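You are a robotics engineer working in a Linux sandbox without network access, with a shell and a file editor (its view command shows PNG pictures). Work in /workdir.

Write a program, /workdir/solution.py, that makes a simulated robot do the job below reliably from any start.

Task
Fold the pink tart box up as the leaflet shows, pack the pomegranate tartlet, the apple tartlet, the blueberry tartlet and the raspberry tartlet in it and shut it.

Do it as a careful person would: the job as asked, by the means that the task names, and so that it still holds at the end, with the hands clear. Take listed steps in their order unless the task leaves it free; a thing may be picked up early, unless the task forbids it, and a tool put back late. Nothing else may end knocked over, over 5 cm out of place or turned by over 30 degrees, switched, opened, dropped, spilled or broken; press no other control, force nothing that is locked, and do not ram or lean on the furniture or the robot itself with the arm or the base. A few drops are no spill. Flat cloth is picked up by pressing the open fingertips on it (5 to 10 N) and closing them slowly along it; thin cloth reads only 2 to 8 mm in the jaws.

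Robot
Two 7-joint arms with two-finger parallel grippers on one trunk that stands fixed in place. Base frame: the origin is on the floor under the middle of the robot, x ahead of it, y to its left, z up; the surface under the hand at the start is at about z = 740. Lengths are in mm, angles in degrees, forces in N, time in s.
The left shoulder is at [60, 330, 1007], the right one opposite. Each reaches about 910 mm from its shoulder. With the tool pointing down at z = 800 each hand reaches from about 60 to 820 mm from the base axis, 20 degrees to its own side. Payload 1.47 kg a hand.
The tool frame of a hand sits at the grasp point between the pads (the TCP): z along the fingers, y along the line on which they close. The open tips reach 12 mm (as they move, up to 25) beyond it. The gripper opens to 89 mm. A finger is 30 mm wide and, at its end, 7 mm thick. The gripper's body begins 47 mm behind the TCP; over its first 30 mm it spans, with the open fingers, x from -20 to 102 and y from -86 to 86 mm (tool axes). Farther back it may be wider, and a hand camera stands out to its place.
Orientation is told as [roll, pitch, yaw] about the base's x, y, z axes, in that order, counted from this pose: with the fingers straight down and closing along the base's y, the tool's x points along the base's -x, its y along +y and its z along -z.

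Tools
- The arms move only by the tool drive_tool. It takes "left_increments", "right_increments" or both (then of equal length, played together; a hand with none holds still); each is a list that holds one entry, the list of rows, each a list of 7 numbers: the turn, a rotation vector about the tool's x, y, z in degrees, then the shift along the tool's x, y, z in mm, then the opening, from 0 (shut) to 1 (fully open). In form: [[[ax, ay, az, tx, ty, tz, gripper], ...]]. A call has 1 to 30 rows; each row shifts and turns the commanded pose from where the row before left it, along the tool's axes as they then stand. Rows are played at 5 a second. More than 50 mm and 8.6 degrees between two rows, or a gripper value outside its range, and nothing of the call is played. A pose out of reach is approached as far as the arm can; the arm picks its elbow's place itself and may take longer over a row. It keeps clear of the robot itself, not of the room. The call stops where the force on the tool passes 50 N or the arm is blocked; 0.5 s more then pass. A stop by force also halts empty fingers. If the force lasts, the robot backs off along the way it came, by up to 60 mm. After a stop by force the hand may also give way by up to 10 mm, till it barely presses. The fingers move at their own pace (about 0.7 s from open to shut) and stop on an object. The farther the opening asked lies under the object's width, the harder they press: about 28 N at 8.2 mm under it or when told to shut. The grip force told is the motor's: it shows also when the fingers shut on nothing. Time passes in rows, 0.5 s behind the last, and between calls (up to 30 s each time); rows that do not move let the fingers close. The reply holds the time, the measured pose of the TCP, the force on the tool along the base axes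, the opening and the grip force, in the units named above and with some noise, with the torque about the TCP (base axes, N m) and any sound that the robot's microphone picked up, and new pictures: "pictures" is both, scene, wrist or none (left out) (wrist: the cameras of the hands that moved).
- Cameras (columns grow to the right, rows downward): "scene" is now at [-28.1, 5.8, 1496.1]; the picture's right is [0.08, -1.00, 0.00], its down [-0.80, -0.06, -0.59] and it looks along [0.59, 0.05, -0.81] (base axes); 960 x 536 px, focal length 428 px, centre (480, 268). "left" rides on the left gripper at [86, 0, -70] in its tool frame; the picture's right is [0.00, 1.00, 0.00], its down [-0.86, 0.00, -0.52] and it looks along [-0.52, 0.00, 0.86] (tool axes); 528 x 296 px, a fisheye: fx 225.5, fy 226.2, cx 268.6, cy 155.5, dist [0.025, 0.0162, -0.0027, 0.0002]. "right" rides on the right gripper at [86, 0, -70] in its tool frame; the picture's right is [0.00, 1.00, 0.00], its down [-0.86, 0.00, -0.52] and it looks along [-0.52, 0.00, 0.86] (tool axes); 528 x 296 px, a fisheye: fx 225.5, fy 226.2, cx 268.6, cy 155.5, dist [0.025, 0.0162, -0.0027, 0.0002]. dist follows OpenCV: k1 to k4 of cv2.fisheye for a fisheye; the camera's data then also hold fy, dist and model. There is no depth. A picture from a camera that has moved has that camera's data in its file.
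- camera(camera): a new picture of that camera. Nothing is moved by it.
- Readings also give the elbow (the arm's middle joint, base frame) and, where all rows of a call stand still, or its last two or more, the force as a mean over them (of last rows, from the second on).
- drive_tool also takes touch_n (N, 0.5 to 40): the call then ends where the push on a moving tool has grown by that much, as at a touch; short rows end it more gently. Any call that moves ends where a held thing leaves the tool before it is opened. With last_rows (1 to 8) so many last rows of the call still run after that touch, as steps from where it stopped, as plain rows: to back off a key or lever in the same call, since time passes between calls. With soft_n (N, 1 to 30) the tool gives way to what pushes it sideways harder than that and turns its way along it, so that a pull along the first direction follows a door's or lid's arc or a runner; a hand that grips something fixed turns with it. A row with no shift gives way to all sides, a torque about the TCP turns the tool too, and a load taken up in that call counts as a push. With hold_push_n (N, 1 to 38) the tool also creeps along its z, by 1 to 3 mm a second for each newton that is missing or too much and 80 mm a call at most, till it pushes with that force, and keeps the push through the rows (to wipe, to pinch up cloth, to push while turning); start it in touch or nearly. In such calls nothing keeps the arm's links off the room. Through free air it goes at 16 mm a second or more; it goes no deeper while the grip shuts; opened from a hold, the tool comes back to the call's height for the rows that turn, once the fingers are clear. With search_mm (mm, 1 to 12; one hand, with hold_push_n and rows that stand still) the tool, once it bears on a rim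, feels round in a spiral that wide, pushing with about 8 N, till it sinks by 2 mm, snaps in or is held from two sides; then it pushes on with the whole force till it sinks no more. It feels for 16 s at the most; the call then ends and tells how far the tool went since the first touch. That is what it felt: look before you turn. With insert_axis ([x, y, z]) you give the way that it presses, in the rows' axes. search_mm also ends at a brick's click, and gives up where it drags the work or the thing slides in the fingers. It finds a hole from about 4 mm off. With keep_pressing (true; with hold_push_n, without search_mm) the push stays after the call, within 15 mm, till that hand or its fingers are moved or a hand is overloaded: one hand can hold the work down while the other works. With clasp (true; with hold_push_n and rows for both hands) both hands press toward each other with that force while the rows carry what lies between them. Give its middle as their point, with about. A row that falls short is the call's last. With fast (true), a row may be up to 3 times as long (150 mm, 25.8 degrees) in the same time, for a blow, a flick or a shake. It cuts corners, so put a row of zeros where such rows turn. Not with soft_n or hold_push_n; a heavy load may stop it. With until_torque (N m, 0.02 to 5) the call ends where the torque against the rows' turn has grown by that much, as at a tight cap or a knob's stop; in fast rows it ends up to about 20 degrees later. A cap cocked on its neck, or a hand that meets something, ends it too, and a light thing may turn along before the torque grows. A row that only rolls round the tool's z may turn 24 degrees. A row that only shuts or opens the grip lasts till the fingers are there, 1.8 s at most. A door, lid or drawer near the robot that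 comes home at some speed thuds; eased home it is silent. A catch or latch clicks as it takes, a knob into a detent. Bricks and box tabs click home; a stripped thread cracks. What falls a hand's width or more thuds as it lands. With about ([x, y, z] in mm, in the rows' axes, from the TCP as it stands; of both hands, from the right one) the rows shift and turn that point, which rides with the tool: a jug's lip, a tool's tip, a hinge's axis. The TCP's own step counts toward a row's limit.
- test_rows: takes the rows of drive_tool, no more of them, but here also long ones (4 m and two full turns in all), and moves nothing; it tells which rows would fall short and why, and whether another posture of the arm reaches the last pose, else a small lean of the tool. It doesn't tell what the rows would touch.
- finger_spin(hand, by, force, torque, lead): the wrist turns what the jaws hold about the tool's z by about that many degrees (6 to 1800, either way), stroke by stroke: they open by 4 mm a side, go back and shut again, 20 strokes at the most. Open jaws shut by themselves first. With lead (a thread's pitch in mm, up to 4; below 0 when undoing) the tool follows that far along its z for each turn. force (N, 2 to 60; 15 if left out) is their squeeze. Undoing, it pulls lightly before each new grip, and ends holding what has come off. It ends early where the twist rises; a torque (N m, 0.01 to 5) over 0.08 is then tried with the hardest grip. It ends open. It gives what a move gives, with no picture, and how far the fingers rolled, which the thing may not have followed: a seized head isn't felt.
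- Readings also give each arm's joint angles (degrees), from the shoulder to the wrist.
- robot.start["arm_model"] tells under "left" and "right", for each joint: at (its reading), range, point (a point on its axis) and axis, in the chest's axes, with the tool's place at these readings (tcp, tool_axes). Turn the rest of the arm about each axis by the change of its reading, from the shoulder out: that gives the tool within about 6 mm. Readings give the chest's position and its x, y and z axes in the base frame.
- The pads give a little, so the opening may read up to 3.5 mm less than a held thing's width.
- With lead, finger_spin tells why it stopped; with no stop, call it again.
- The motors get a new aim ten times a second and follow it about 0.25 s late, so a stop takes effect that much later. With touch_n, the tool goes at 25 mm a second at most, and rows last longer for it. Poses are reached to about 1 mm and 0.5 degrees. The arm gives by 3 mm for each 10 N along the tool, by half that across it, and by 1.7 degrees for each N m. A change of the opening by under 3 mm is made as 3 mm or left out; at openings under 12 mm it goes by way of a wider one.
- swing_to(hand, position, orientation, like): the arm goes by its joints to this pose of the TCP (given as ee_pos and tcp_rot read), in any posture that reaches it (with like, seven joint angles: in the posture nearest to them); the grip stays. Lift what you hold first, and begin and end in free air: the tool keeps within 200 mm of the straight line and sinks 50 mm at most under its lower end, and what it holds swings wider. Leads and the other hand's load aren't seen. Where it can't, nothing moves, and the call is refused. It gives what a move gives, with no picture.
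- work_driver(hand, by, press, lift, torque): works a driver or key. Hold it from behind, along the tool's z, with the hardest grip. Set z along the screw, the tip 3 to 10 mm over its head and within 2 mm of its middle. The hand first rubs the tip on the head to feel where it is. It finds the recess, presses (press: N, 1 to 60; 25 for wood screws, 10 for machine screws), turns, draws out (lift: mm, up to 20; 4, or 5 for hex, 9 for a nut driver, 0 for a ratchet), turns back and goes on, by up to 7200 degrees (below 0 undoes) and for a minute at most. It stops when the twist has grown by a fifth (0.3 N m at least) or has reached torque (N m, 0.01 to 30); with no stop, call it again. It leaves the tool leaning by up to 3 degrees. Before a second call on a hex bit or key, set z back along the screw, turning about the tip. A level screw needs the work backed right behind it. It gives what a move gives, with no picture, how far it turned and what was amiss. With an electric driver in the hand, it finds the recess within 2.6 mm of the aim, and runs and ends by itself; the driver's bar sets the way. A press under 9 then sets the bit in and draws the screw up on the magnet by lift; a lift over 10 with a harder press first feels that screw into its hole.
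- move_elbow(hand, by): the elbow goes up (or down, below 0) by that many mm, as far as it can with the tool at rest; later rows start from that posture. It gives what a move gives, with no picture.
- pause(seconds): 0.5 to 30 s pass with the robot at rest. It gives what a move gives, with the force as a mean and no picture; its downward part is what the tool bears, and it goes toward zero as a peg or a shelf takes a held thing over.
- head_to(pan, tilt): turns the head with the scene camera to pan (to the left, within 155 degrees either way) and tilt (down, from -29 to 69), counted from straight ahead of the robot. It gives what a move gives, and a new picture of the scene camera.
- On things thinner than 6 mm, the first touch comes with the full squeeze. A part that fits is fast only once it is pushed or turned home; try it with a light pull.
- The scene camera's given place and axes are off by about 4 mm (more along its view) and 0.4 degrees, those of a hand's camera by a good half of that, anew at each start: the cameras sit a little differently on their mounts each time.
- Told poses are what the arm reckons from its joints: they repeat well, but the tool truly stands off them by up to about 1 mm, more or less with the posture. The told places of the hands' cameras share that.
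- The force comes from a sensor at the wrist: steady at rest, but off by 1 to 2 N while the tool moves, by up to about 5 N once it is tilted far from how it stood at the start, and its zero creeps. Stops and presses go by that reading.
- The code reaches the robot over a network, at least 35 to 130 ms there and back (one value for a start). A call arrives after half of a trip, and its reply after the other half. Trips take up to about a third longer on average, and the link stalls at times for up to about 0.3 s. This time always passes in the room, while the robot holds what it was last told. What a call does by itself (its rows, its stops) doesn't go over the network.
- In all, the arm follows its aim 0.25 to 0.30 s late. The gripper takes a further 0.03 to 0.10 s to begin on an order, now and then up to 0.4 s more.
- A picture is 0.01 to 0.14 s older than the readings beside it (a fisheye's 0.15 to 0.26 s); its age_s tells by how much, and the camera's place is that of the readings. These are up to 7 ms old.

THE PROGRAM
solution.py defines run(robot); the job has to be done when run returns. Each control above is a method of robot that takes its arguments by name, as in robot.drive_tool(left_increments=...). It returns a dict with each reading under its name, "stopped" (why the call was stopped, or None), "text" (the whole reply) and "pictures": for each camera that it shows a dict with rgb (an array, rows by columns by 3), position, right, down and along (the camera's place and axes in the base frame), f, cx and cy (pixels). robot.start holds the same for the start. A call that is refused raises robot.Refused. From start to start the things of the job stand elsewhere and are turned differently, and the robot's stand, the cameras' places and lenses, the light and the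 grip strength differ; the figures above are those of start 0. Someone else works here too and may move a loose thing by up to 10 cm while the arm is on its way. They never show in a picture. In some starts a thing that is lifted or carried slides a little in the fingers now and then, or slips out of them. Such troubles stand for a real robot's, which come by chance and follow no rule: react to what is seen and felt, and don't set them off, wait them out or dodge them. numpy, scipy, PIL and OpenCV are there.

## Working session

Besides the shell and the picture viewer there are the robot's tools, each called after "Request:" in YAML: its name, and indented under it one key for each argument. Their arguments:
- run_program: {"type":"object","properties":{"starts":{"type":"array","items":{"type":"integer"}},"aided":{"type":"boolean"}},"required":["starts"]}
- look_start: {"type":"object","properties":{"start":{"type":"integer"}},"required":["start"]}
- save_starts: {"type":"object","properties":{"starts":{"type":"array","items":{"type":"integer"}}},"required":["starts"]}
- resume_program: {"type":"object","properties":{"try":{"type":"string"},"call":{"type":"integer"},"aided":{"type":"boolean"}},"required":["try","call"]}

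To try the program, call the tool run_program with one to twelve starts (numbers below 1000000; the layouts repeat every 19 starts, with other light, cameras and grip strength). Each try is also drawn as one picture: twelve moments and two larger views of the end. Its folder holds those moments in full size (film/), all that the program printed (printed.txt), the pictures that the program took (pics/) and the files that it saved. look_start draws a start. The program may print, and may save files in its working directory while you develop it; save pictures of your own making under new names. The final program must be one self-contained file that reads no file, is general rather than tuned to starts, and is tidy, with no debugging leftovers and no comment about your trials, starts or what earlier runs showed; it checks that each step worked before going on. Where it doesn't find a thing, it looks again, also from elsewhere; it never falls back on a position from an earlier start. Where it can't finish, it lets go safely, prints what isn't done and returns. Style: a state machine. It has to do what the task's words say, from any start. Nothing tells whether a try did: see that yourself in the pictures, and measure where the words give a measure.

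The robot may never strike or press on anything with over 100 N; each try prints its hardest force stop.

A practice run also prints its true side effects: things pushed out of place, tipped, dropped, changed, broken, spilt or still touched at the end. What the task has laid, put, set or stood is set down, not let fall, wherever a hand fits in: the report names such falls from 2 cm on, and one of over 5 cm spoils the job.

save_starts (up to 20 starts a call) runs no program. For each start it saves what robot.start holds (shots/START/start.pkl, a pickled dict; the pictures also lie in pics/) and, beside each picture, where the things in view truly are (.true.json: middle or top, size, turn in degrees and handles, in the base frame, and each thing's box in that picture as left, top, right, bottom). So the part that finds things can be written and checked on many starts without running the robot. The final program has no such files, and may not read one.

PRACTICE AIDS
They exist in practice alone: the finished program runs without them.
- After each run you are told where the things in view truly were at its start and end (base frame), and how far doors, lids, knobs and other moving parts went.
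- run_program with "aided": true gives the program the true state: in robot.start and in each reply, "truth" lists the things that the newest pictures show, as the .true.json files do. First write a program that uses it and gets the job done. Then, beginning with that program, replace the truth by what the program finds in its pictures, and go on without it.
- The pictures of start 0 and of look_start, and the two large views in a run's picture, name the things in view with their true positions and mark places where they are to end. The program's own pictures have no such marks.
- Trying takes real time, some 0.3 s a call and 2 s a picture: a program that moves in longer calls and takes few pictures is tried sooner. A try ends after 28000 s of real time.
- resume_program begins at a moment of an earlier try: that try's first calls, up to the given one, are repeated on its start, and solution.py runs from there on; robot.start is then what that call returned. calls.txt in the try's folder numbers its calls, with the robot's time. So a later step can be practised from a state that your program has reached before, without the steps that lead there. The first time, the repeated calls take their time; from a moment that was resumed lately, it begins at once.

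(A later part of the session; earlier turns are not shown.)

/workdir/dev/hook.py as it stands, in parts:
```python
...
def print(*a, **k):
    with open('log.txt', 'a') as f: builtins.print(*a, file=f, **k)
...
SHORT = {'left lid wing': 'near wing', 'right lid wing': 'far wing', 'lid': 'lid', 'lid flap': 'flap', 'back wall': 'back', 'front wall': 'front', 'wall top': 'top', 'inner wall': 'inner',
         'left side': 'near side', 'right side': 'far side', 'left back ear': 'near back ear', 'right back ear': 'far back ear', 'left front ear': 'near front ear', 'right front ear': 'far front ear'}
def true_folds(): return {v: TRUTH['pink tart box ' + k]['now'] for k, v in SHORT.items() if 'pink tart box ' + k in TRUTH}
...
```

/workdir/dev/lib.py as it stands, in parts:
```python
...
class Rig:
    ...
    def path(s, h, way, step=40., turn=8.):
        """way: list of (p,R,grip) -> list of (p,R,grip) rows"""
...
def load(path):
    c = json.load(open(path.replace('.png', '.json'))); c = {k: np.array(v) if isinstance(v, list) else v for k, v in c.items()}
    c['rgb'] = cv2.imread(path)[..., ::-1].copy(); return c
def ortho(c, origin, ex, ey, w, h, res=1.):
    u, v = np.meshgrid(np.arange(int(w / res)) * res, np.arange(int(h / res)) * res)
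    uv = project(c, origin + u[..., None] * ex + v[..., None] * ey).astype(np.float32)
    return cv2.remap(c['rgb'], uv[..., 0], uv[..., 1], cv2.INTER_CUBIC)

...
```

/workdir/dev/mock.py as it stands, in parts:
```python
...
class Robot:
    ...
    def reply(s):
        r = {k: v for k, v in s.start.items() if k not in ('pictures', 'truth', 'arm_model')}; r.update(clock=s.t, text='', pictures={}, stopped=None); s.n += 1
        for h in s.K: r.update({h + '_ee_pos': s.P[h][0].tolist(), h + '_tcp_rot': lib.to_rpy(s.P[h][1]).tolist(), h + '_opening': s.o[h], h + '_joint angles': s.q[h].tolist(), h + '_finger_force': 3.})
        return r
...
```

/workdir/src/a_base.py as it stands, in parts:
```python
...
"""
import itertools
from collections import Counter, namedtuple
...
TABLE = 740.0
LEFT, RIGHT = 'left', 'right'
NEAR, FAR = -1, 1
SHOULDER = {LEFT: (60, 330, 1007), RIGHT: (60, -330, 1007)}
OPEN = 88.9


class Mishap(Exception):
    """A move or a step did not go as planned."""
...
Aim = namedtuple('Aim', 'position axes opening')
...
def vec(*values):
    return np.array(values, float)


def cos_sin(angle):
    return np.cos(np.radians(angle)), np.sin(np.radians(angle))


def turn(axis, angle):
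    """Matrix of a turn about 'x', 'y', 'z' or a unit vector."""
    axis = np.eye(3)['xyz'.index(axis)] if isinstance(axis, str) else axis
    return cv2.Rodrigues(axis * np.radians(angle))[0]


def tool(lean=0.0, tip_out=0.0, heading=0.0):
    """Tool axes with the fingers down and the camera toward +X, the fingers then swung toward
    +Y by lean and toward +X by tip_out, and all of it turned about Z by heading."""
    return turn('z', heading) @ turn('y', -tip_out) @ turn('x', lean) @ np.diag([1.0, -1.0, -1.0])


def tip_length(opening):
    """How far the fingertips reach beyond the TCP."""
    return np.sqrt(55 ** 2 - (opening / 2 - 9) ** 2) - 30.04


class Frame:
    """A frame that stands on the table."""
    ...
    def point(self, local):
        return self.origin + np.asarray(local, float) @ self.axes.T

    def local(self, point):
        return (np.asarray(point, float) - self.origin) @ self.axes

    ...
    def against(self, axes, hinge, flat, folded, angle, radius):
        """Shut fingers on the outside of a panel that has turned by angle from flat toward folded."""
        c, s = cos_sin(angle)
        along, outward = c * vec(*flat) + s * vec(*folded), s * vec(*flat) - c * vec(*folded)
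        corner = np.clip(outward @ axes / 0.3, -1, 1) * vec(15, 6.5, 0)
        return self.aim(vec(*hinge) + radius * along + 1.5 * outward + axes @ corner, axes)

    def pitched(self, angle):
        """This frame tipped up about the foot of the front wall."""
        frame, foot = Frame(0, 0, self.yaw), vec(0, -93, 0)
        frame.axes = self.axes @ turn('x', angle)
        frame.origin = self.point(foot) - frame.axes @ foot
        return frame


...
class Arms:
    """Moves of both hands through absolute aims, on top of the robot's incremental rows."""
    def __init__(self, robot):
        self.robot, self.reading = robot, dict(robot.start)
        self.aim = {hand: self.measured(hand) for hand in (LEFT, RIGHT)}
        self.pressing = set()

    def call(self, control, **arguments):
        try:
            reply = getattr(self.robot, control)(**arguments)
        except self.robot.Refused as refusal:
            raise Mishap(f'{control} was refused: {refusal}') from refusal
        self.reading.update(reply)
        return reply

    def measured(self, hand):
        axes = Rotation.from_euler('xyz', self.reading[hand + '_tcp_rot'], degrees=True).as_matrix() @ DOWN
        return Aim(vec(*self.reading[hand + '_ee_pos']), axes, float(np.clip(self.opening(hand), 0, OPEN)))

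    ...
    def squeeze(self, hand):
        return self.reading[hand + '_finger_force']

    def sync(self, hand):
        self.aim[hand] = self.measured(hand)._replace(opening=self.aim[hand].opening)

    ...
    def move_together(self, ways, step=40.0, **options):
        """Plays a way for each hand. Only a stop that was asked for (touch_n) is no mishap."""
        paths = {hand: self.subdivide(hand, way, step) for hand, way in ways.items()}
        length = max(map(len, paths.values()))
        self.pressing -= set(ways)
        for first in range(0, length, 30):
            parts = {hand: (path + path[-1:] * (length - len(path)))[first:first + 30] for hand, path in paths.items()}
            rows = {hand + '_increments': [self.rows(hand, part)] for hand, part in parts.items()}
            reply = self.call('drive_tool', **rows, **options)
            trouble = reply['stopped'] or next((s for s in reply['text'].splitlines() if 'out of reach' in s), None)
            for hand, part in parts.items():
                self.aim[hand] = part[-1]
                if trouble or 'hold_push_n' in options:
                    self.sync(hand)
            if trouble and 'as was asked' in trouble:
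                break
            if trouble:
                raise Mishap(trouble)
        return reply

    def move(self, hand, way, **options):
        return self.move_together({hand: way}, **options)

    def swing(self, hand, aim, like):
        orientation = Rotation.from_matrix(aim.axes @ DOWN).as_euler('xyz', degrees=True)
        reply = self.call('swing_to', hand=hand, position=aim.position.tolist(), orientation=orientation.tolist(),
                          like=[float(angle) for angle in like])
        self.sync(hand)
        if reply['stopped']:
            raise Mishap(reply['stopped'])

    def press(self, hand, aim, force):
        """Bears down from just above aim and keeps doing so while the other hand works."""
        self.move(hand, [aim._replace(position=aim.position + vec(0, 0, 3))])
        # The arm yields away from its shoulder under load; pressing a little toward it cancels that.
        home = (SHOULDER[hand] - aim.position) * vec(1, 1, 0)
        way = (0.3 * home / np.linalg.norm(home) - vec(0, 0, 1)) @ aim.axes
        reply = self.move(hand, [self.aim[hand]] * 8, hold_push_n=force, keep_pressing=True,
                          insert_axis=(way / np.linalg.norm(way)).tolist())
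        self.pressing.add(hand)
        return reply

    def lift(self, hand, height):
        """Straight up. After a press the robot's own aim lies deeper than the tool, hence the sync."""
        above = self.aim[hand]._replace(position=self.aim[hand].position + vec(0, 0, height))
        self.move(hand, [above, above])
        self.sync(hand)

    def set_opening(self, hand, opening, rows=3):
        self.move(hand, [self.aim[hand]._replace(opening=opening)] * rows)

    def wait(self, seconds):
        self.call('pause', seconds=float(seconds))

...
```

View /workdir/v/a.png

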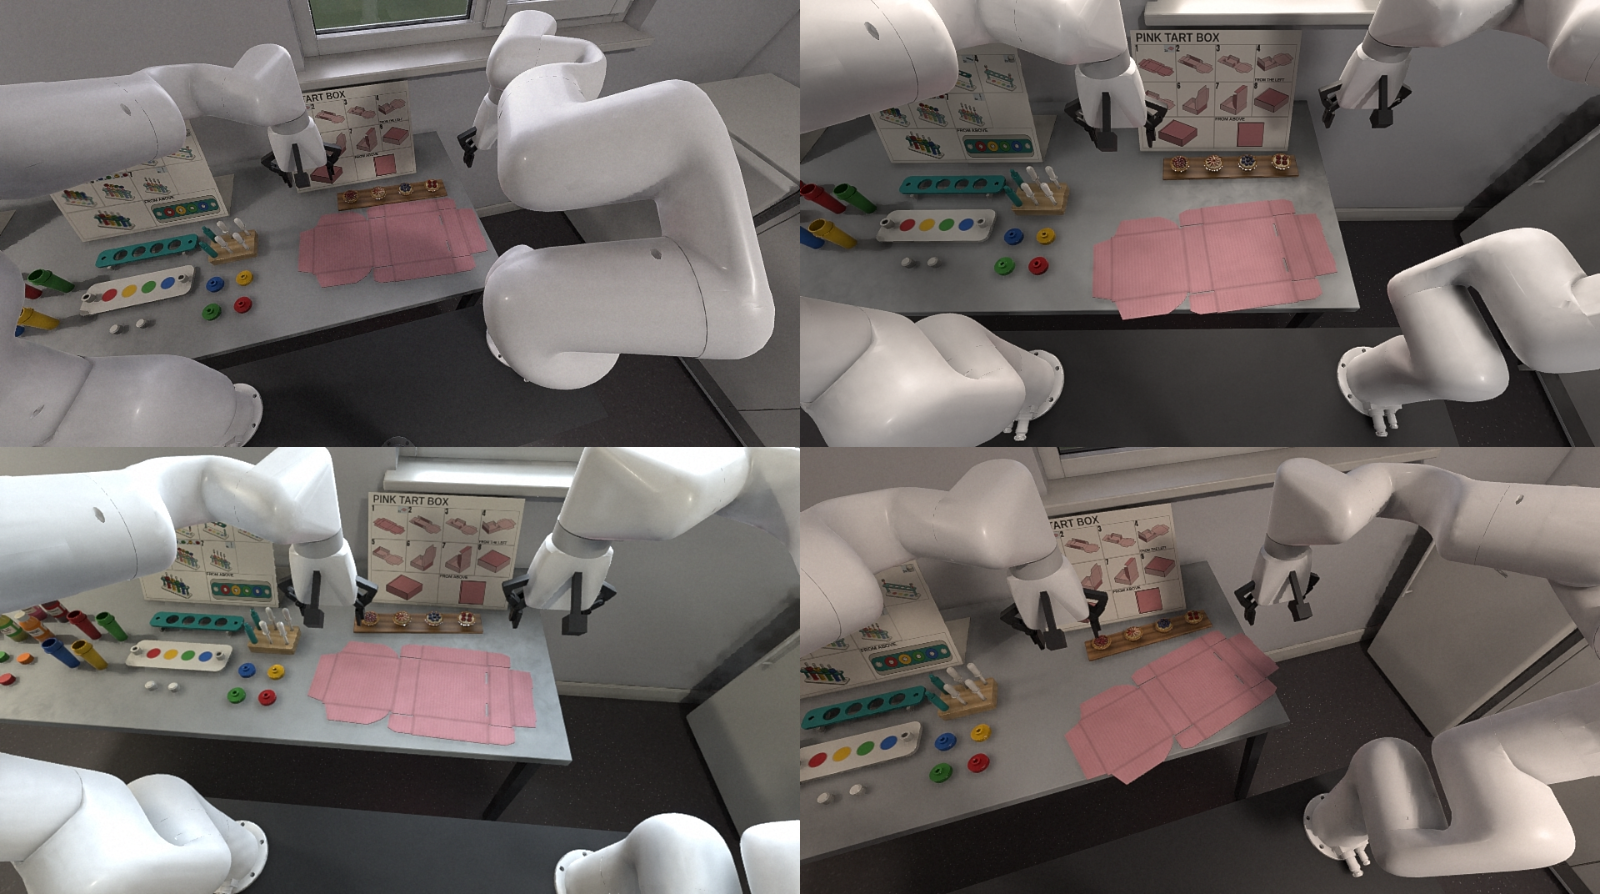

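```bash
cd /workdir
python3 - <<'E'
import re
s=open('/workdir/src/a_base.py').read()
s=s.replace("""        self.pressing = set()

    def call""","""        self.clicks = 0

    def call""")
s=s.replace("""        self.reading.update(reply)
        return reply
""","""        self.reading.update(reply)
        self.clicks += sum(line.count('click') for line in reply['text'].splitlines() if line.startswith('heard'))
        return reply
""")
s=s.replace("        self.pressing -= set(ways)\n","")
s=s.replace("""        reply = self.move(hand, [self.aim[hand]] * 8, hold_push_n=force, keep_pressing=True,
                          insert_axis=(way / np.linalg.norm(way)).tolist())
        self.pressing.add(hand)
        return reply
""","""        self.move(hand, [self.aim[hand]] * 8, hold_push_n=force, keep_pressing=True,
                  insert_axis=(way / np.linalg.norm(way)).tolist())
""")
s=s.replace("""    def sync(self, hand):""","""    def tip(self, hand):
        position, axes, opening = self.measured(hand)
        return position + axes[:, 2] * tip_length(opening)

    def sync(self, hand):""")
s=s.replace("""OPEN = 88.9
""","""OPEN = 88.9
CAMERA = (86, 0, -70)  # in the tool frame
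X, Y, Z = np.eye(3)
""")
s=s.replace("""        along, outward = c * vec(*flat) + s * vec(*folded), s * vec(*flat) - c * vec(*folded)""","""        along, outward = c * flat + s * folded, s * flat - c * folded""")
open('/workdir/src/a_base.py','w').write(s)
E
cat > src/c_job.py <<'E'


# ---------------------------------------------------------------- poses on the box

LEAN = {LEFT: tool(-15), RIGHT: tool(15)}  # each wrist leans away from the other hand
FRONT_WALL = -88.3  # Y of the middle of the doubled front wall


def fork(box, side, angle, y, opening):
    """Level jaws, from beyond the table's edge, round the front ear of a side that stands at angle."""
    c, s = cos_sin(angle)
    axes = turn('y', -side * angle) @ tool(90, heading=-8 if side == NEAR else 0)
    return box.aim((side * (86.6 + 30 * c), y, 1.5 + 30 * s), axes, opening)


def on_side(box, side, angle, radius=38):
    return box.against(LEAN[RIGHT], (side * 86.6, -55, 1.5), side * X, Z, angle, radius)


def on_ear(box, hand, side, angle):
    end = 1 if hand == LEFT else -1
    return box.against(LEAN[hand], (side * 87, end * 88.3, 11), end * Y, -side * X, angle, 40)


def on_inner_wall(box, front, top):
    """Behind the inner wall, with the front wall at front and its two upper creases at top in all."""
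    (c, s), (c_top, s_top) = cos_sin(front), cos_sin(front + top / 2)
    hinge = (0, -91.6 - 50.9 * c - 6.7 * c_top, 1.5 + 50.9 * s + 6.7 * s_top)
    return box.against(tool(np.interp(front + top, (70, 190), (45, 0))), hinge, -Y, Z, front + top, 36)


def across_front(box, angle):
    """One finger on the upright front wall, the other on the inner wall, which is angle from flat."""
    c, s = cos_sin(angle - 180)
    y, z = -85 + 36 * c + 1.5 * s, 52.4 - 36 * s + 1.5 * c
    lean = np.interp(angle, (150, 180, 210, 270), (40, 25, 3, 0))
    opening = (y + 93.1) / cos_sin(lean)[0]
    return box.aim((0, y + 3, z), tool(lean), opening, (0, -opening / 2, 0))


def under_lid(box, angle, radius):
    """Behind the lid, which turns together with the back wall."""
    return box.against(tool(-np.interp(angle, (0, 45, 90), (35, 45, 30))), (0, 91.6, 1.5), Y, Z, angle, radius)


def on_lid(box, axes, back, angle, radius):
    """On the outside of the lid, with the back wall at back and the lid at angle from flat."""
    c, s = cos_sin(back)
    return box.against(axes, (0, 91.6 + 51.1 * c, 1.5 + 51.1 * s), Y, Z, angle, radius)


def claw(box, gap, opening=OPEN):
    """One finger on the lid, which is gap degrees from shut, the other behind the back wall."""
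    c, s = cos_sin(gap)
    y, z = 91.6 - 79 * c + 1.5 * s, 52.6 + 79 * s + 1.5 * c
    return box.aim((0, y, z), tool(-np.degrees(np.arccos((94.5 - y) / OPEN))), opening, (0, opening / 2, 0))


def on_hanging_flap(box, gap, angle):
    c, s = cos_sin(gap)
    return box.against(tool(38), (0, 91.6 - 173 * c, 52.6 + 173 * s), Y, Z, 180 - gap + angle, 23)


# ---------------------------------------------------------------- the job

class Job:
    """Each state does one step, looks at the result and returns the state that comes next."""

    PARKED = {RIGHT: ((470, -450, 260), (-16, -10, 0, 120, 0, 70, -16)),
              LEFT: ((470, 400, 260), (-10, -10, 0, 120, 0, 70, -10))}
    FORK_POSTURE = (-57, 39, -6, 114, 42, 113, -75)
    SLOTS = ((-35, 35), (-35, -35), (35, 35), (35, -35))
    MOST_TRIES = {'place_blank': 10, 'set_sides': 7, 'fold_front_ears': 7, 'fold_back_ears': 7, 'fold_wings': 7,
                  'pack': 14}

    def __init__(self, robot):
        self.arms = Arms(robot)
        self.box = self.table = None
        self.folds = dict.fromkeys(PANELS, 0.0)
        self.tartlets, self.packed = {}, []
        self.holder = self.held_by = self.carrier = None
        self.tries = Counter()

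    def run(self):
        state = self.survey
        while state:
            self.tries[state.__name__] += 1
            if self.tries[state.__name__] > self.MOST_TRIES.get(state.__name__, 4):
                return self.give_up(state)
            try:
                state = state()
            except Mishap as mishap:
                print(f'{state.__name__}: {mishap}')
                if not self.recover():
                    return self.give_up(state)
        print('The box is folded, packed and shut.')

    # ------------------------------------------------------------ states

    def survey(self):
        for hand, (place, posture) in self.PARKED.items():
            self.arms.swing(hand, Frame(0, 0).aim(place, tool(), OPEN), posture)
        self.read_scene()
        return self.place_blank

    def place_blank(self):
        """The front wall and its ears have to overhang the table's right edge, to be lifted from below."""
        self.look(LEFT, 50, height=310, wide=True)
        return self.place_blank if self.drag_to_edge() else self.start_sides

    def start_sides(self):
        """Rolls each side up by its front ear, far enough for a finger to get behind it."""
        self.hold_base(LEFT, 25)
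        low = [side for side in (NEAR, FAR) if self.folds[named(side, 'side')] < 32]
        if not low:
            return self.set_sides
        if self.drag_to_edge():
            return self.start_sides
        arms, box = self.arms, self.box
        above = lambda side: box.aim((side * 100, -175, 85), tool(90), 18)
        arms.set_opening(RIGHT, 18)
        arms.swing(RIGHT, box.aim((-60, -200, 130), tool(90), 18), self.FORK_POSTURE)
        for side in low:
            start = self.folds[named(side, 'side')]
            arms.move(RIGHT, [above(side)] + [fork(box, side, start, -167, 18)] * 2)
            arms.move(RIGHT, [fork(box, side, start, -126, 18), fork(box, side, start, -126, 9)], step=15)
            roll = [*np.linspace(start, 96, 13), *[96] * 8, *range(88, 55, -8)]
            arms.move(RIGHT, [fork(box, side, angle, -126, 9) for angle in roll]
                      + [fork(box, side, 56, -126, 18), fork(box, side, 56, -167, 18), above(side)])
        arms.move(RIGHT, [box.aim((60, -180, 120), tool(45))])
        self.look(RIGHT, -170, {named(side, 'side'): 43 for side in low})
        return self.start_sides

    def set_sides(self):
        """Card springs back, so a side is bent far over and kept there for a while."""
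        self.hold_base(LEFT, 25)
        side = self.first_below((FAR, NEAR), 'side', 85)
        if not side:
            return self.fold_front_ears
        box, again = self.box, self.again(side, 'side')
        way = [box.aim((side * 147, -55, z), LEAN[RIGHT]) for z in (75, 22)] + [on_side(box, side, 90, 30)]
        way += [on_side(box, side, angle) for angle in (105, 120, 135, 146, 156, 165 + 2 * again)]
        self.arms.move(RIGHT, way, step=25)
        self.arms.wait(12 + 6 * again)
        self.arms.move(RIGHT, [on_side(box, side, angle) for angle in (140, 120, 100, 70)]
                       + [box.aim((side * 125, -55, 75), LEAN[RIGHT])])
        self.look(RIGHT, -170, {named(side, 'side'): 90, named(side, 'front ear'): -25, named(side, 'back ear'): -25})
        return self.set_sides

    def fold_front_ears(self):
        self.hold_base(LEFT, 25)
        return self.fold_front_ears if self.fold_ear(RIGHT, 'front ear') else self.fold_back_ears

    def fold_back_ears(self):
        self.hold_base(RIGHT, -40)
        return self.fold_back_ears if self.fold_ear(LEFT, 'back ear') else self.square_sides

    def square_sides(self):
        """Folding the ears levers the sides outward; the front only rolls over ears that stand level."""
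        self.hold_base(LEFT, 55)
        box, angle = self.box, 92 + 3 * self.tries['square_sides']
        for side in (FAR, NEAR):
            outside = [box.aim((side * 135, -55, z), LEAN[RIGHT]) for z in (80, 38)]
            self.arms.move(RIGHT, outside + [on_side(box, side, angle)] * 6 + outside[::-1], step=25)
        self.look(RIGHT, -170, {named(side, 'side'): 90 for side in (NEAR, FAR)})
        leaning = self.first_below((NEAR, FAR), 'side', 84)
        return self.square_sides if leaning and self.tries['square_sides'] < 3 else self.bend_front

    def bend_front(self):
        """Lifts the front wall from below and bends the inner wall over it, to set the creases."""
        self.hold_base(LEFT, 55)
        if self.drag_to_edge(slack=14):
            return self.bend_front
        box = self.box
        way = [box.aim((0, -235, z), tool(45)) for z in (75, -28)]
        way += [on_inner_wall(box, front, max(front, 0) / 4) for front in (-16, *range(0, 81, 10), 88, 88)]
        way += [on_inner_wall(box, 90, top) for top in (*range(40, 131, 15), *[140] * 10, 100, 70, 40)]
        self.arms.move(RIGHT, way + [box.aim((0, -100, 125), tool(30))])
        self.look(RIGHT, -170, {'front': 48, 'top': 55, 'inner': 20})
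        bent = self.folds['front'] > 25 and self.folds['top'] + self.folds['inner'] > 45
        return self.roll_front if bent else self.bend_front

    def roll_front(self):
        """Squeezes the inner wall down over the ears, rising at the end so that its tabs clear the base."""
        self.hold_base(LEFT, 55)
        arms, box = self.arms, self.box
        outer_finger = lambda y, z: box.aim((0, y, z), tool(42), OPEN, (0, OPEN / 2, 0))
        way = [outer_finger(y, z) for y, z in ((-190, 115), (-180, 75), (-150, 30), (-130, 20), (-130, 20))]
        way += [outer_finger(-91.6 - 40 * c, 40 * s) for c, s in map(cos_sin, (45, 60, 75, 85, 93, 93))]
        arms.move(RIGHT, way)
        arms.move(RIGHT, [across_front(box, angle) for angle in np.repeat((150, 165, 180, 195, 210, 225, 235, 245), 2)])
        for opening, z in ((24, 14), (18, 17), (13, 20), (8, 22), (3, 22), (3, 18)):
            arms.move(RIGHT, [box.aim((0, -93.1 + max(opening, 9.7) / 2, z), tool(), opening)] * 2)
        if not 8 < arms.opening(RIGHT) < 12:
            raise Mishap('the front wall has not closed up')
        self.folds.update(front=90, top=90, inner=90, **{named(side, 'front ear'): 90 for side in (NEAR, FAR)})
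        self.let_go()
        self.holder, self.held_by = RIGHT, 'front wall'
        self.slide_to_stage()
        return self.lock_front

    def lock_front(self):
        """Presses the top of the front wall until both tabs have clicked into their slots."""
        self.let_go()
        above = self.box.aim((0, FRONT_WALL, 75), tool())
        self.arms.move(RIGHT, [above] * 4)
        self.arms.press(RIGHT, self.box.aim((0, FRONT_WALL, 55), tool()), 18 + 6 * self.tries['lock_front'])
        self.arms.lift(RIGHT, 50)
        self.look(RIGHT, -60, {'front': 90})
        if self.folds['front'] < 80:
            self.folds.update(top=70, inner=50)
            return self.roll_front
        return self.raise_back if self.arms.clicks >= 2 or self.tries['lock_front'] >= 3 else self.lock_front

    def raise_back(self):
        self.swing_lid_up(reach=335, radius=243, angle=92)
        return self.lay_lid if self.folds['back'] > 20 else self.raise_back

    def lay_lid(self):
        """The flap and the wings can only be creased against the table, so the lid goes back onto it."""
        self.grip_front()
        way = [self.box.against(tool(), (0, 91.6, 1.5), Y, -Z, -angle, 130) for angle in (*range(70, 0, -7), *[1] * 6)]
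        self.arms.move(LEFT, [self.box.aim((0, 140, 260), tool())] + way + [self.box.aim((0, 215, 120), tool())])
        self.look(LEFT, 200, {'back': 8, 'lid': 0}, height=310)
        return self.fold_flap if self.folds['back'] < 22 else self.lay_lid

    def fold_flap(self):
        """The flap is left short of square: pressing on the front wall, it is what keeps the lid shut."""
        again = self.tries['fold_flap'] - 1
        self.reach_under(0, 345 if self.folds['flap'] < 20 else 325, tool(-40))
        self.pin_lid(0)
        on_flap = lambda a: self.box.against(tool(-np.interp(a, (40, 120), (40, 15))), (0, 315.7, 1.5), Y, Z, a, 30)
        angles = (45, 58, 70, 85, 100, 115, *[125 + 12 * again] * 8, 100, 70, 45)
        self.arms.move(LEFT, [*map(on_flap, angles), self.box.aim((0, 360, 70), LEAN[LEFT])])
        self.let_go()
        self.look(LEFT, 200, {'flap': 60, 'back': 3, 'lid': 0}, height=310)
        return self.fold_wings if self.folds['flap'] > 48 else self.fold_flap

    def fold_wings(self):
        side = self.first_below((FAR, NEAR), 'wing', 83)
        if not side:
            return self.open_lid
        again, wing = self.again(side, 'wing'), named(side, 'wing')
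        if self.folds[wing] < 25:
            self.reach_under(side * 120, 285, tool(-45))
            self.pin_lid(side * 12)
            way = [self.box.aim((side * x, y, z), tool(-lean)) for x, y, z, lean in (
                (115, 285, 11, 45), (109, 285, 15, 45), (103, 284, 17, 45), (98, 282, 19, 45), (98, 282, 19, 45),
                (102, 272, 22, 35), (102, 263, 26, 20))]
        else:
            self.pin_lid(side * 12)
            way = [self.box.aim((side * x, 263, z), tool(-20)) for x, z in ((143, 75), (143, 17), (102, 22))]
        angles = (100, 115, 130, 145, 160, *[169 + again] * (15 + 20 * again), 140, 110, 80, 60)
        way += [self.box.against(tool(-20), (side * 82, 263, 1.5), side * X, Z, angle, 31) for angle in angles]
        self.arms.move(LEFT, way + [self.box.aim((side * 125, 275, 70), LEAN[LEFT])])
        self.let_go()
        self.look(LEFT, 200, {wing: 90, 'back': 3, 'lid': 0}, height=310)
        return self.fold_wings

    def open_lid(self):
        self.swing_lid_up(reach=298, radius=205, angle=103)
        return self.pack if self.folds['back'] > 25 else self.open_lid

    def pack(self):
        self.let_go()
        if len(self.packed) == len(TARTLETS):
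            return self.shut_lid
        name, slot = TARTLETS[len(self.packed)], self.SLOTS[len(self.packed)]
        hand, lean = self.pick(name)
        self.set_into_box(hand, lean, slot)
        if self.inside_box(self.locate(hand, name, floor=3)):
            self.packed.append(name)
        return self.pack

    def shut_lid(self):
        """The left hand brings the lid over while the right one backs the box, then tucks the flap in."""
        self.park(LEFT)
        self.look(RIGHT, -100, height=310, wide=True)
        arms, box = self.arms, self.box
        backing = [box.aim((0, y, z), tool(38)) for y, z in ((-120, 90), (-112, 38), (-99, 38), (-99, 38))]
        arms.move(RIGHT, backing)
        pusher = lambda angle: tool(-np.interp(angle, (75, 100, 155), (55, 45, 32)))
        arms.move(LEFT, [box.aim((0, 340, 250), tool(-30)), box.aim((0, 320, 110), pusher(0)),
                         on_lid(box, pusher(0), 20, 25, 150)])
        arms.move(LEFT, [on_lid(box, pusher(back + 12), back, back + 12, 79) for back in range(18, 89, 7)]
                  + [on_lid(box, pusher(angle), 89, angle, 79) for angle in (*range(105, 156, 7), *[154] * 8)]
                  + [claw(box, 25, opening) for opening in (0, 15, 30, 45, 60, 75, OPEN, OPEN, OPEN)])
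        arms.move(RIGHT, [box.aim((0, -135, 45), tool(38)), box.aim((0, -130, 125), tool(38))]
                  + [on_hanging_flap(box, 25, angle) for angle in (40, 55, 70, 80, 90, 100, 110, 116, 116, 116)], step=25)
        descent = ((22, 114), (19, 112), (16, 110), (16, 110), (13.5, 108), (11.5, 106), (11.5, 106))
        arms.move_together({LEFT: [claw(box, gap) for gap, _ in descent],
                            RIGHT: [on_hanging_flap(box, gap, angle) for gap, angle in descent]})
        arms.move(RIGHT, [box.aim((0, -105, 66), tool(38)), box.aim((0, -105, 100), tool(38)),
                          box.aim((0, -62, 98), tool(28))], step=15)
        gaps = (10, 8, 6, 4, 2, 1, 0, 0)
        arms.move_together({LEFT: [claw(box, gap + 3) for gap in gaps],
                            RIGHT: [on_lid(box, tool(28), 90, 180 - gap, 152) for gap in gaps]})
        arms.wait(5)
        for hand in (LEFT, RIGHT):
            arms.lift(hand, 80)
        self.park(LEFT)
        self.folds.update(back=90, lid=90, flap=90)
        return self.check_lid

    def check_lid(self):
        self.look(RIGHT, -200, {'lid': 90}, height=200)
        return self.finish if self.folds['back'] + self.folds['lid'] > 175 else self.shut_lid

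    def finish(self):
        for hand in (LEFT, RIGHT):
            self.park(hand)

    # ------------------------------------------------------------ parts of the folding steps

    def first_below(self, sides, part, angle):
        return next((side for side in sides if self.folds[named(side, part)] < angle), None)

    def again(self, side, part):
        """How often this panel has been bent before."""
        self.tries[named(side, part)] += 1
        return min(self.tries[named(side, part)] - 1, 3)

    def work_place(self, from_edge):
        near_edge, right_edge = self.table
        tartlets = min(place[0] for place in self.tartlets.values())
        return Frame(min(max(430, near_edge + 135), tartlets - 197), right_edge + from_edge)

    def drag_to_edge(self, slack=7):
        """Drags the box with open fingertips unless it lies well enough; tells whether it did."""
        arms, box, goal = self.arms, self.box, self.work_place(108)
        off = box.origin - goal.origin
        if abs(off[0]) < slack + 3 and abs(off[1]) < slack and abs(box.yaw) < 0.4 * slack:
            return False
        self.let_go()
        self.stand_by(RIGHT)
        arms.move(LEFT, [box.aim((0, 50, 75), tool(), OPEN)] * 3)
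        arms.press(LEFT, box.aim((0, 50, 4), tool(), OPEN), 12)
        height = arms.aim[LEFT].position[2]
        for share in (1 / 3, 2 / 3, 1):
            self.box = Frame(*(box.origin - share * off)[:2], (1 - share) * box.yaw)
            aim = self.box.aim((0, 50, 3), tool(), OPEN)
            aim.position[2] = height
            arms.move(LEFT, [aim, aim], step=12, hold_push_n=12, keep_pressing=True)
            height = arms.aim[LEFT].position[2]
        arms.lift(LEFT, 75)
        return True

    def fold_ear(self, hand, part):
        """Folds the next ear at this hand's end of the box; tells whether there was one to fold."""
        side = self.first_below((NEAR, FAR), part, 76)
        if not side:
            return False
        box, end, again = self.box, 1 if hand == LEFT else -1, self.again(side, part)
        way = [box.aim((side * 124, end * 70, z), LEAN[hand]) for z in (80, 14, 14)]
        angles = (*range(-20, 141, 20), *[160 + 2 * again] * (10 + 15 * again), 130, 100, 75, 55)
        way += [on_ear(box, hand, side, angle) for angle in angles]
        self.arms.move(hand, way + [box.aim((side * 45, end * 120, 80), LEAN[hand])], step=30)
        self.look(hand, end * 170, {named(side, part): 87, named(side, 'side'): 86})
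        return True

    def hold_base(self, hand, y):
        """One hand bears down on the base; the other stands by and looks where the box has come to lie."""
        if self.holder == hand and self.held_by == y:
            return
        other, end = (RIGHT, -1) if hand == LEFT else (LEFT, 1)
        self.let_go()
        self.stand_by(other)
        self.look(hand, -end * 60, height=280, wide=True)
        self.arms.move(hand, [self.box.aim((0, y, 75), LEAN[hand])])
        self.arms.press(hand, self.box.aim((0, y, 3), LEAN[hand]), 27)
        self.holder, self.held_by = hand, y
        self.look(other, end * 170)

    def grip_front(self):
        if self.held_by == 'front wall':
            return
        self.let_go()
        jaws = lambda z, opening: self.box.aim((0, FRONT_WALL, z), tool(), opening)
        self.arms.move(RIGHT, [jaws(85, 40), jaws(85, 40), jaws(20, 40)] + [jaws(20, 2)] * 4)
        self.holder, self.held_by = RIGHT, 'front wall'
        if not 7 < self.arms.opening(RIGHT) < 14:
            raise Mishap('the front wall is not in the jaws')
        self.slide_to_stage()

    def slide_to_stage(self):
        """With the front wall in the right hand, puts the box square and well onto the table."""
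        self.box = self.work_place(155)
        self.arms.move(RIGHT, [self.box.aim((0, FRONT_WALL, 19), tool(), 2)] * 2, step=20)

    def reach_under(self, x, y, axes):
        """Tips the box so that the lid leaves the table, and slips the left fingers under it."""
        self.grip_front()
        arms, box = self.arms, self.box
        arms.move(LEFT, [box.aim((x, y + 40, z), axes) for z in (110, 7)])
        arms.move(RIGHT, [box.pitched(angle).aim((0, FRONT_WALL, 20), tool(), 2) for angle in (3, 6, 8, 8, 8)])
        arms.move(LEFT, [box.aim((x, y, 7), axes)], step=20)
        arms.move(RIGHT, [box.pitched(angle).aim((0, FRONT_WALL, 19), tool(), 2) for angle in (5, 2, 0, 0)])

    def pin_lid(self, x):
        """Presses the lid onto the table, which bends up whatever lies on the left fingers."""
        self.let_go(stand_by=False)
        self.arms.move(RIGHT, [self.box.aim((x, 203, z), tool(28)) for z in (80, 30)])
        self.arms.move(RIGHT, [self.box.aim((x, 203, 10), tool(28))], step=10)
        self.holder, self.held_by = RIGHT, 'lid'
        self.arms.press(RIGHT, self.box.aim((x, 203, 4), tool(28)), 28)

    def swing_lid_up(self, reach, radius, angle):
        self.reach_under(0, reach, tool(-35))
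        angles = (*np.linspace(10, angle, 19), *[angle] * 12, *np.linspace(angle - 7, 25, 10))
        self.arms.move(LEFT, [under_lid(self.box, a, radius) for a in angles]
                       + [self.box.aim((0, y, z), tool(-20)) for y, z in ((365, 120), (350, 280))])
        self.look(LEFT, 300, {'back': 40, 'lid': 5}, height=390)

    # ------------------------------------------------------------ parts of the packing step

    @staticmethod
    def around(place, z, axes, opening):
        """The pads round a tartlet at place, with their middle z above the table."""
        return Aim(vec(place[0], place[1], TABLE + z) - 10 * axes[:, 2], axes, opening)

    def pick(self, name):
        arms, place = self.arms, self.tartlets[name]
        away = {hand: place[:2] - SHOULDER[hand][:2] for hand in (LEFT, RIGHT)}
        distance = {hand: np.linalg.norm(away[hand]) for hand in away}
        hand, other = (RIGHT, LEFT) if distance[RIGHT] < max(760, distance[LEFT]) else (LEFT, RIGHT)
        lean = np.interp(distance[hand], (740, 815), (10, 25))
        axes = tool(0, lean, np.clip(np.degrees(np.arctan2(away[hand][1], away[hand][0])), -45, 45))
        self.park(other)
        self.rise(hand, 250)
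        arms.move(hand, [self.around(place, 250, axes, 78)])
        for z in (190, 95, 95):
            arms.move(hand, [self.around(place, z, axes, 78)] * 3)
            before, place = place, self.locate(hand, name, floor=None)
            if z < 100 and np.linalg.norm((place - before)[:2]) < 12:
                break
        arms.move(hand, [self.around(place, 70, axes, 78)])
        grasp = lambda z, opening: self.around(place, place[2] - TABLE + z, axes, opening)
        if arms.move(hand, [grasp(20, 78)], step=5, touch_n=4)['stopped']:
            raise Mishap(f'the fingers met something beside the {name} tartlet')
        arms.set_opening(hand, 62)
        self.carrier = hand
        # Tartlets are soft and this is a light grip; the robot may report it as lost while it forms.
        with contextlib.suppress(Mishap):
            arms.set_opening(hand, 46.5, rows=4)
        arms.move(hand, [self.around(place, 67, axes, 46.5)] * 2, step=12)
        if arms.squeeze(hand) < 0.5:
            raise Mishap(f'the {name} tartlet is not in the jaws')
        return hand, lean

    def set_into_box(self, hand, lean, slot):
        """Along the far side of the box, clear of the raised lid, then over the wall and down to a touch."""
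        arms, box = self.arms, self.box
        axes = box.axes @ tool(0, lean, 45 * np.sign(slot[0] * slot[1]))
        over = lambda x, z, opening=46.5: self.around(box.point((x, slot[1], 0)), z, axes, opening)
        lane = max(box.local(arms.tip(hand))[0], 190)
        arms.move(hand, [over(lane, 67), over(150, 86), over(slot[0], 86), over(slot[0], 34)], step=20)
        arms.move(hand, [over(slot[0], 19)], step=3, touch_n=2.5)
        arms.set_opening(hand, 62)
        self.carrier = None
        arms.move(hand, [over(slot[0], 45, 62), over(slot[0], 130, 62)] + [over(slot[0], 150, 78)] * 3, step=25)

    def inside_box(self, place):
        return np.abs(self.box.local(place)[:2]).max() < 60

    # ------------------------------------------------------------ free moves

    def rise(self, hand, height):
        missing = TABLE + height - self.arms.tip(hand)[2]
        if missing > 5:
            self.arms.lift(hand, missing)

    def park(self, hand):
        aim = Frame(0, 0).aim(self.PARKED[hand][0], tool())
        if np.linalg.norm(self.arms.aim[hand].position - aim.position) > 20:
            self.rise(hand, 250)
            self.arms.move(hand, [aim])

    def stand_by(self, hand):
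        """Out of the other hand's way, at its own end of the box."""
        y = 260 if hand == LEFT else -260
        if self.box.local(self.arms.tip(hand))[1] / y < 0.8:
            self.rise(hand, 75)
            self.arms.move(hand, [self.box.aim((20, y, 170), tool())])

    def let_go(self, stand_by=True):
        hand, self.holder = self.holder, None
        if self.held_by == 'front wall':
            self.arms.set_opening(hand, 40)
        self.held_by = None
        if hand:
            self.arms.lift(hand, 75)
            if stand_by:
                self.stand_by(hand)

    def clear_hands(self):
        """Sets down what is carried; the working hand draws back first, the holding hand after it."""
        arms = self.arms
        if self.carrier:
            hand, self.carrier = self.carrier, None
            if arms.squeeze(hand) > 0.5:
                position, axes, opening = arms.aim[hand]
                arms.move(hand, [Aim(vec(*position[:2], TABLE + 26), axes, opening)], step=4, touch_n=2.5)
            arms.set_opening(hand, 62)
        for hand in (LEFT, RIGHT):
            arms.sync(hand)
            if hand != self.holder and arms.tip(hand)[2] < TABLE + 150:
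                position, axes, opening = arms.aim[hand]
                if 2 < arms.opening(hand) < 40:
                    opening += 12
                    arms.set_opening(hand, opening)
                arms.move(hand, [Aim(position - 55 * axes[:, 2], axes, opening)], step=20)
                self.rise(hand, 110)
        self.let_go()

    def recover(self):
        """After a mishap: hands clear, then a new look at where everything is."""
        for _ in range(3):
            try:
                self.clear_hands()
                if self.box:
                    self.park(LEFT)
                    self.rise(RIGHT, 250)
                    self.look(RIGHT, -60, dict(self.folds), height=350, wide=True)
                return True
            except Mishap as mishap:
                print(f'recovering: {mishap}')
        return False

    def give_up(self, state):
        with contextlib.suppress(Mishap):
            self.clear_hands()
            self.finish()
        print(f'Not done: stopped at "{state.__name__.replace("_", " ")}"; packed: {", ".join(self.packed) or "nothing"}.')

    # ------------------------------------------------------------ looking

    def look(self, hand, y, expected=None, height=260, wide=False):
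        """Measures the box from above y. Expected holds the folds that may have changed, with a guess."""
        axes = self.box.axes @ tool(0, 15)
        eye = self.box.point((max(20, 440 - self.box.origin[0]), y, height))
        self.arms.move(hand, [Aim(eye - axes @ CAMERA, axes, 0.0)] * 3)
        self.read_box(hand, expected or {}, wide)


def run(robot):
    Job(robot).run()
E
sed -i 's/^import itertools/import contextlib\nimport itertools/' src/a_base.py
cat > dev/stub.py <<'E'
TARTLETS = ('pomegranate', 'apple', 'blueberry', 'raspberry')
def named(side, part): return ('near ' if side == NEAR else 'far ') + part
PANELS = ['front', 'top', 'inner', 'back', 'lid', 'flap'] + [named(s, p) for s in (-1, 1) for p in ('side', 'front ear', 'back ear', 'wing')]
E
grep -n "edge\|near" dev/t[4-7].py | head -20
```

```text
(no output)
```

```bash
cd /workdir && ls runs/026_start95/pics runs/028_start100/pics | head -30; python3 - <<'E'
import sys; sys.path.insert(0,'dev')
import lib, cv2, numpy as np, pickle, glob
ims=[]
for d in sorted(glob.glob('runs/02[678]_*'))[:14]:
    f=sorted(glob.glob(d+'/pics/*scene.png'))
    f=[x for x in f if '000_' not in x]
    if not f: continue
    c=lib.load(f[0]); print(d,f[0][-16:],end='; ')
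    o=lib.ortho(c,np.array([900,500,740.]),np.array([0,-1.,0]),np.array([-1.,0,0]),1100,800,2.8)
    ims.append(o[...,::-1])
ims=ims[:12]
while len(ims)%4: ims.append(ims[0]*0)
cv2.imwrite('v/a.png',np.vstack([np.hstack(ims[k:k+4]) for k in range(0,len(ims),4)]))
E
```

```text
runs/026_start95/pics:
000_left.json
000_left.png
000_right.json
000_right.png
000_scene.json
000_scene.png
005_scene.json
005_scene.png

runs/028_start100/pics:
000_left.json
000_left.png
000_right.json
000_right.png
000_scene.json
000_scene.png
005_scene.json
005_scene.png
007_left.json
007_left.png
011_right.json
011_right.png
014_right.json
014_right.png
022_right.json
022_right.png
029_right.json
029_right.png
032_right.json
runs/026_start100 cs/005_scene.png; runs/026_start102 cs/005_scene.png; runs/026_start105 cs/005_scene.png; runs/026_start106 cs/005_scene.png; runs/026_start107 cs/005_scene.png; runs/026_start108 cs/005_scene.png; runs/026_start109 cs/005_scene.png; runs/026_start110 cs/005_scene.png; runs/026_start113 cs/005_scene.png; runs/026_start95 cs/005_scene.png; runs/026_start98 cs/005_scene.png; runs/026_start99 cs/005_scene.png; runs/027_start100 cs/005_scene.png; runs/027_start105 cs/005_scene.png; 
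```

View /workdir/v/a.png

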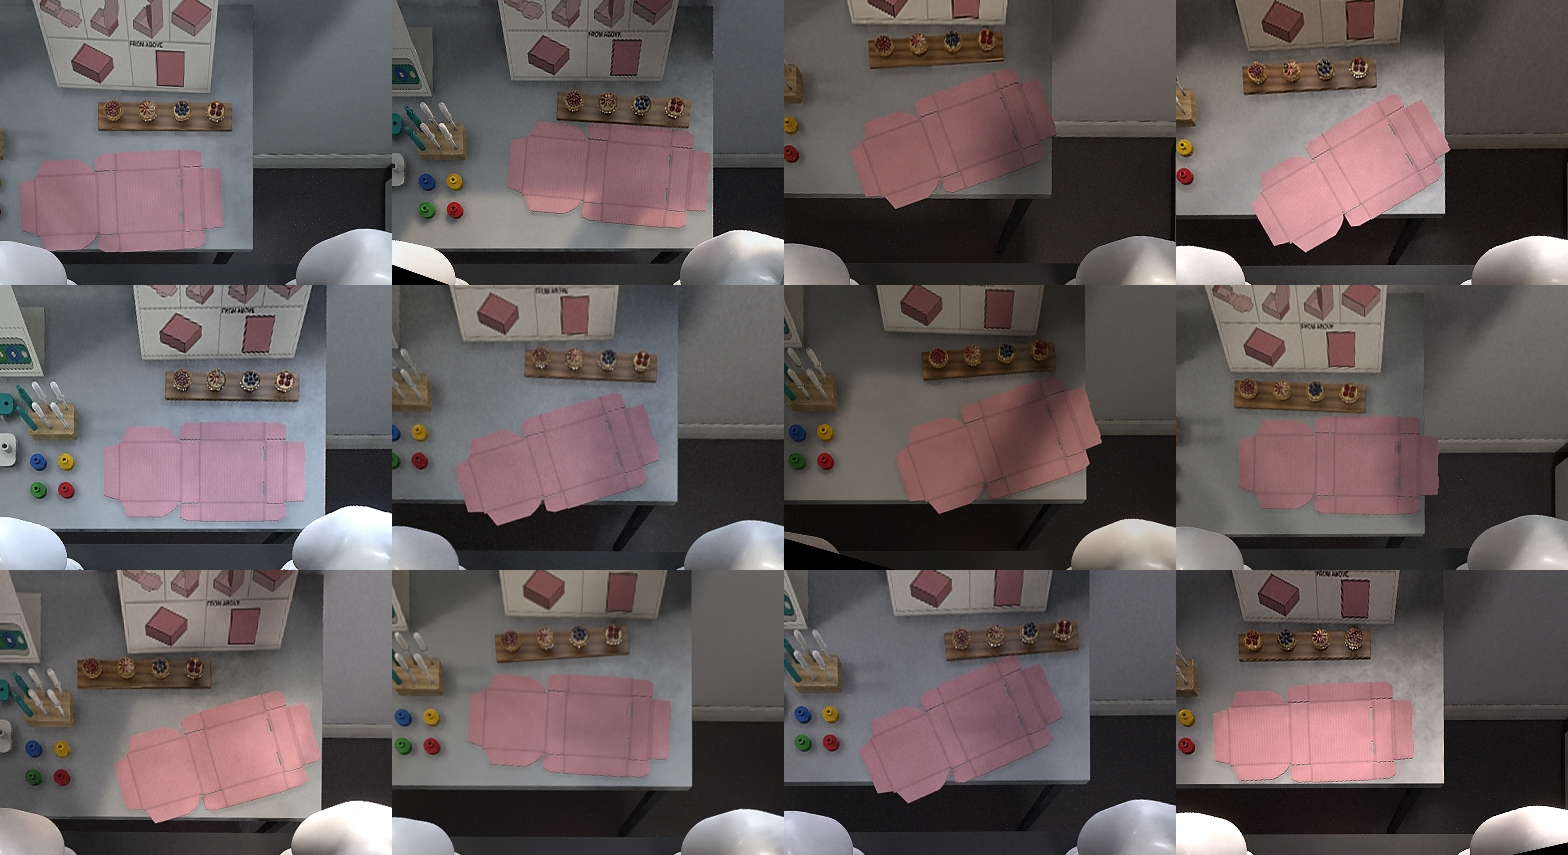

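```bash
cd /workdir && python3 - <<'E'
import sys; sys.path.insert(0,'dev')
import lib, cv2, numpy as np, pickle, glob
rows=[]
for d in sorted(glob.glob('runs/028_*')):
    P=pickle.load(open(d+'/pics.pkl','rb'))
    for kind in ('scene','high','hover'):
        ims=[]
        for n in ('pomegranate','apple','blueberry','raspberry'):
            tag,c,T=[p for p in P if p[0]==kind or p[0]==f'{kind} {n} tartlet'][0]
            c={k:(np.array(v) if isinstance(v,list) else v) for k,v in c.items()}
            p=np.array(T[n+' tartlet']['centre']); p[2]=768
            o=lib.ortho(c,p+[50,50,0],np.array([0,-1.,0]),np.array([-1.,0,0]),100,100,.8)
            ims.append(o[...,::-1])
        rows.append(np.hstack(ims))
cv2.imwrite('v/a.png',np.hstack([np.vstack(rows[k:k+3]) for k in (0,3,6)]))
E
```

```text
(no output)
```

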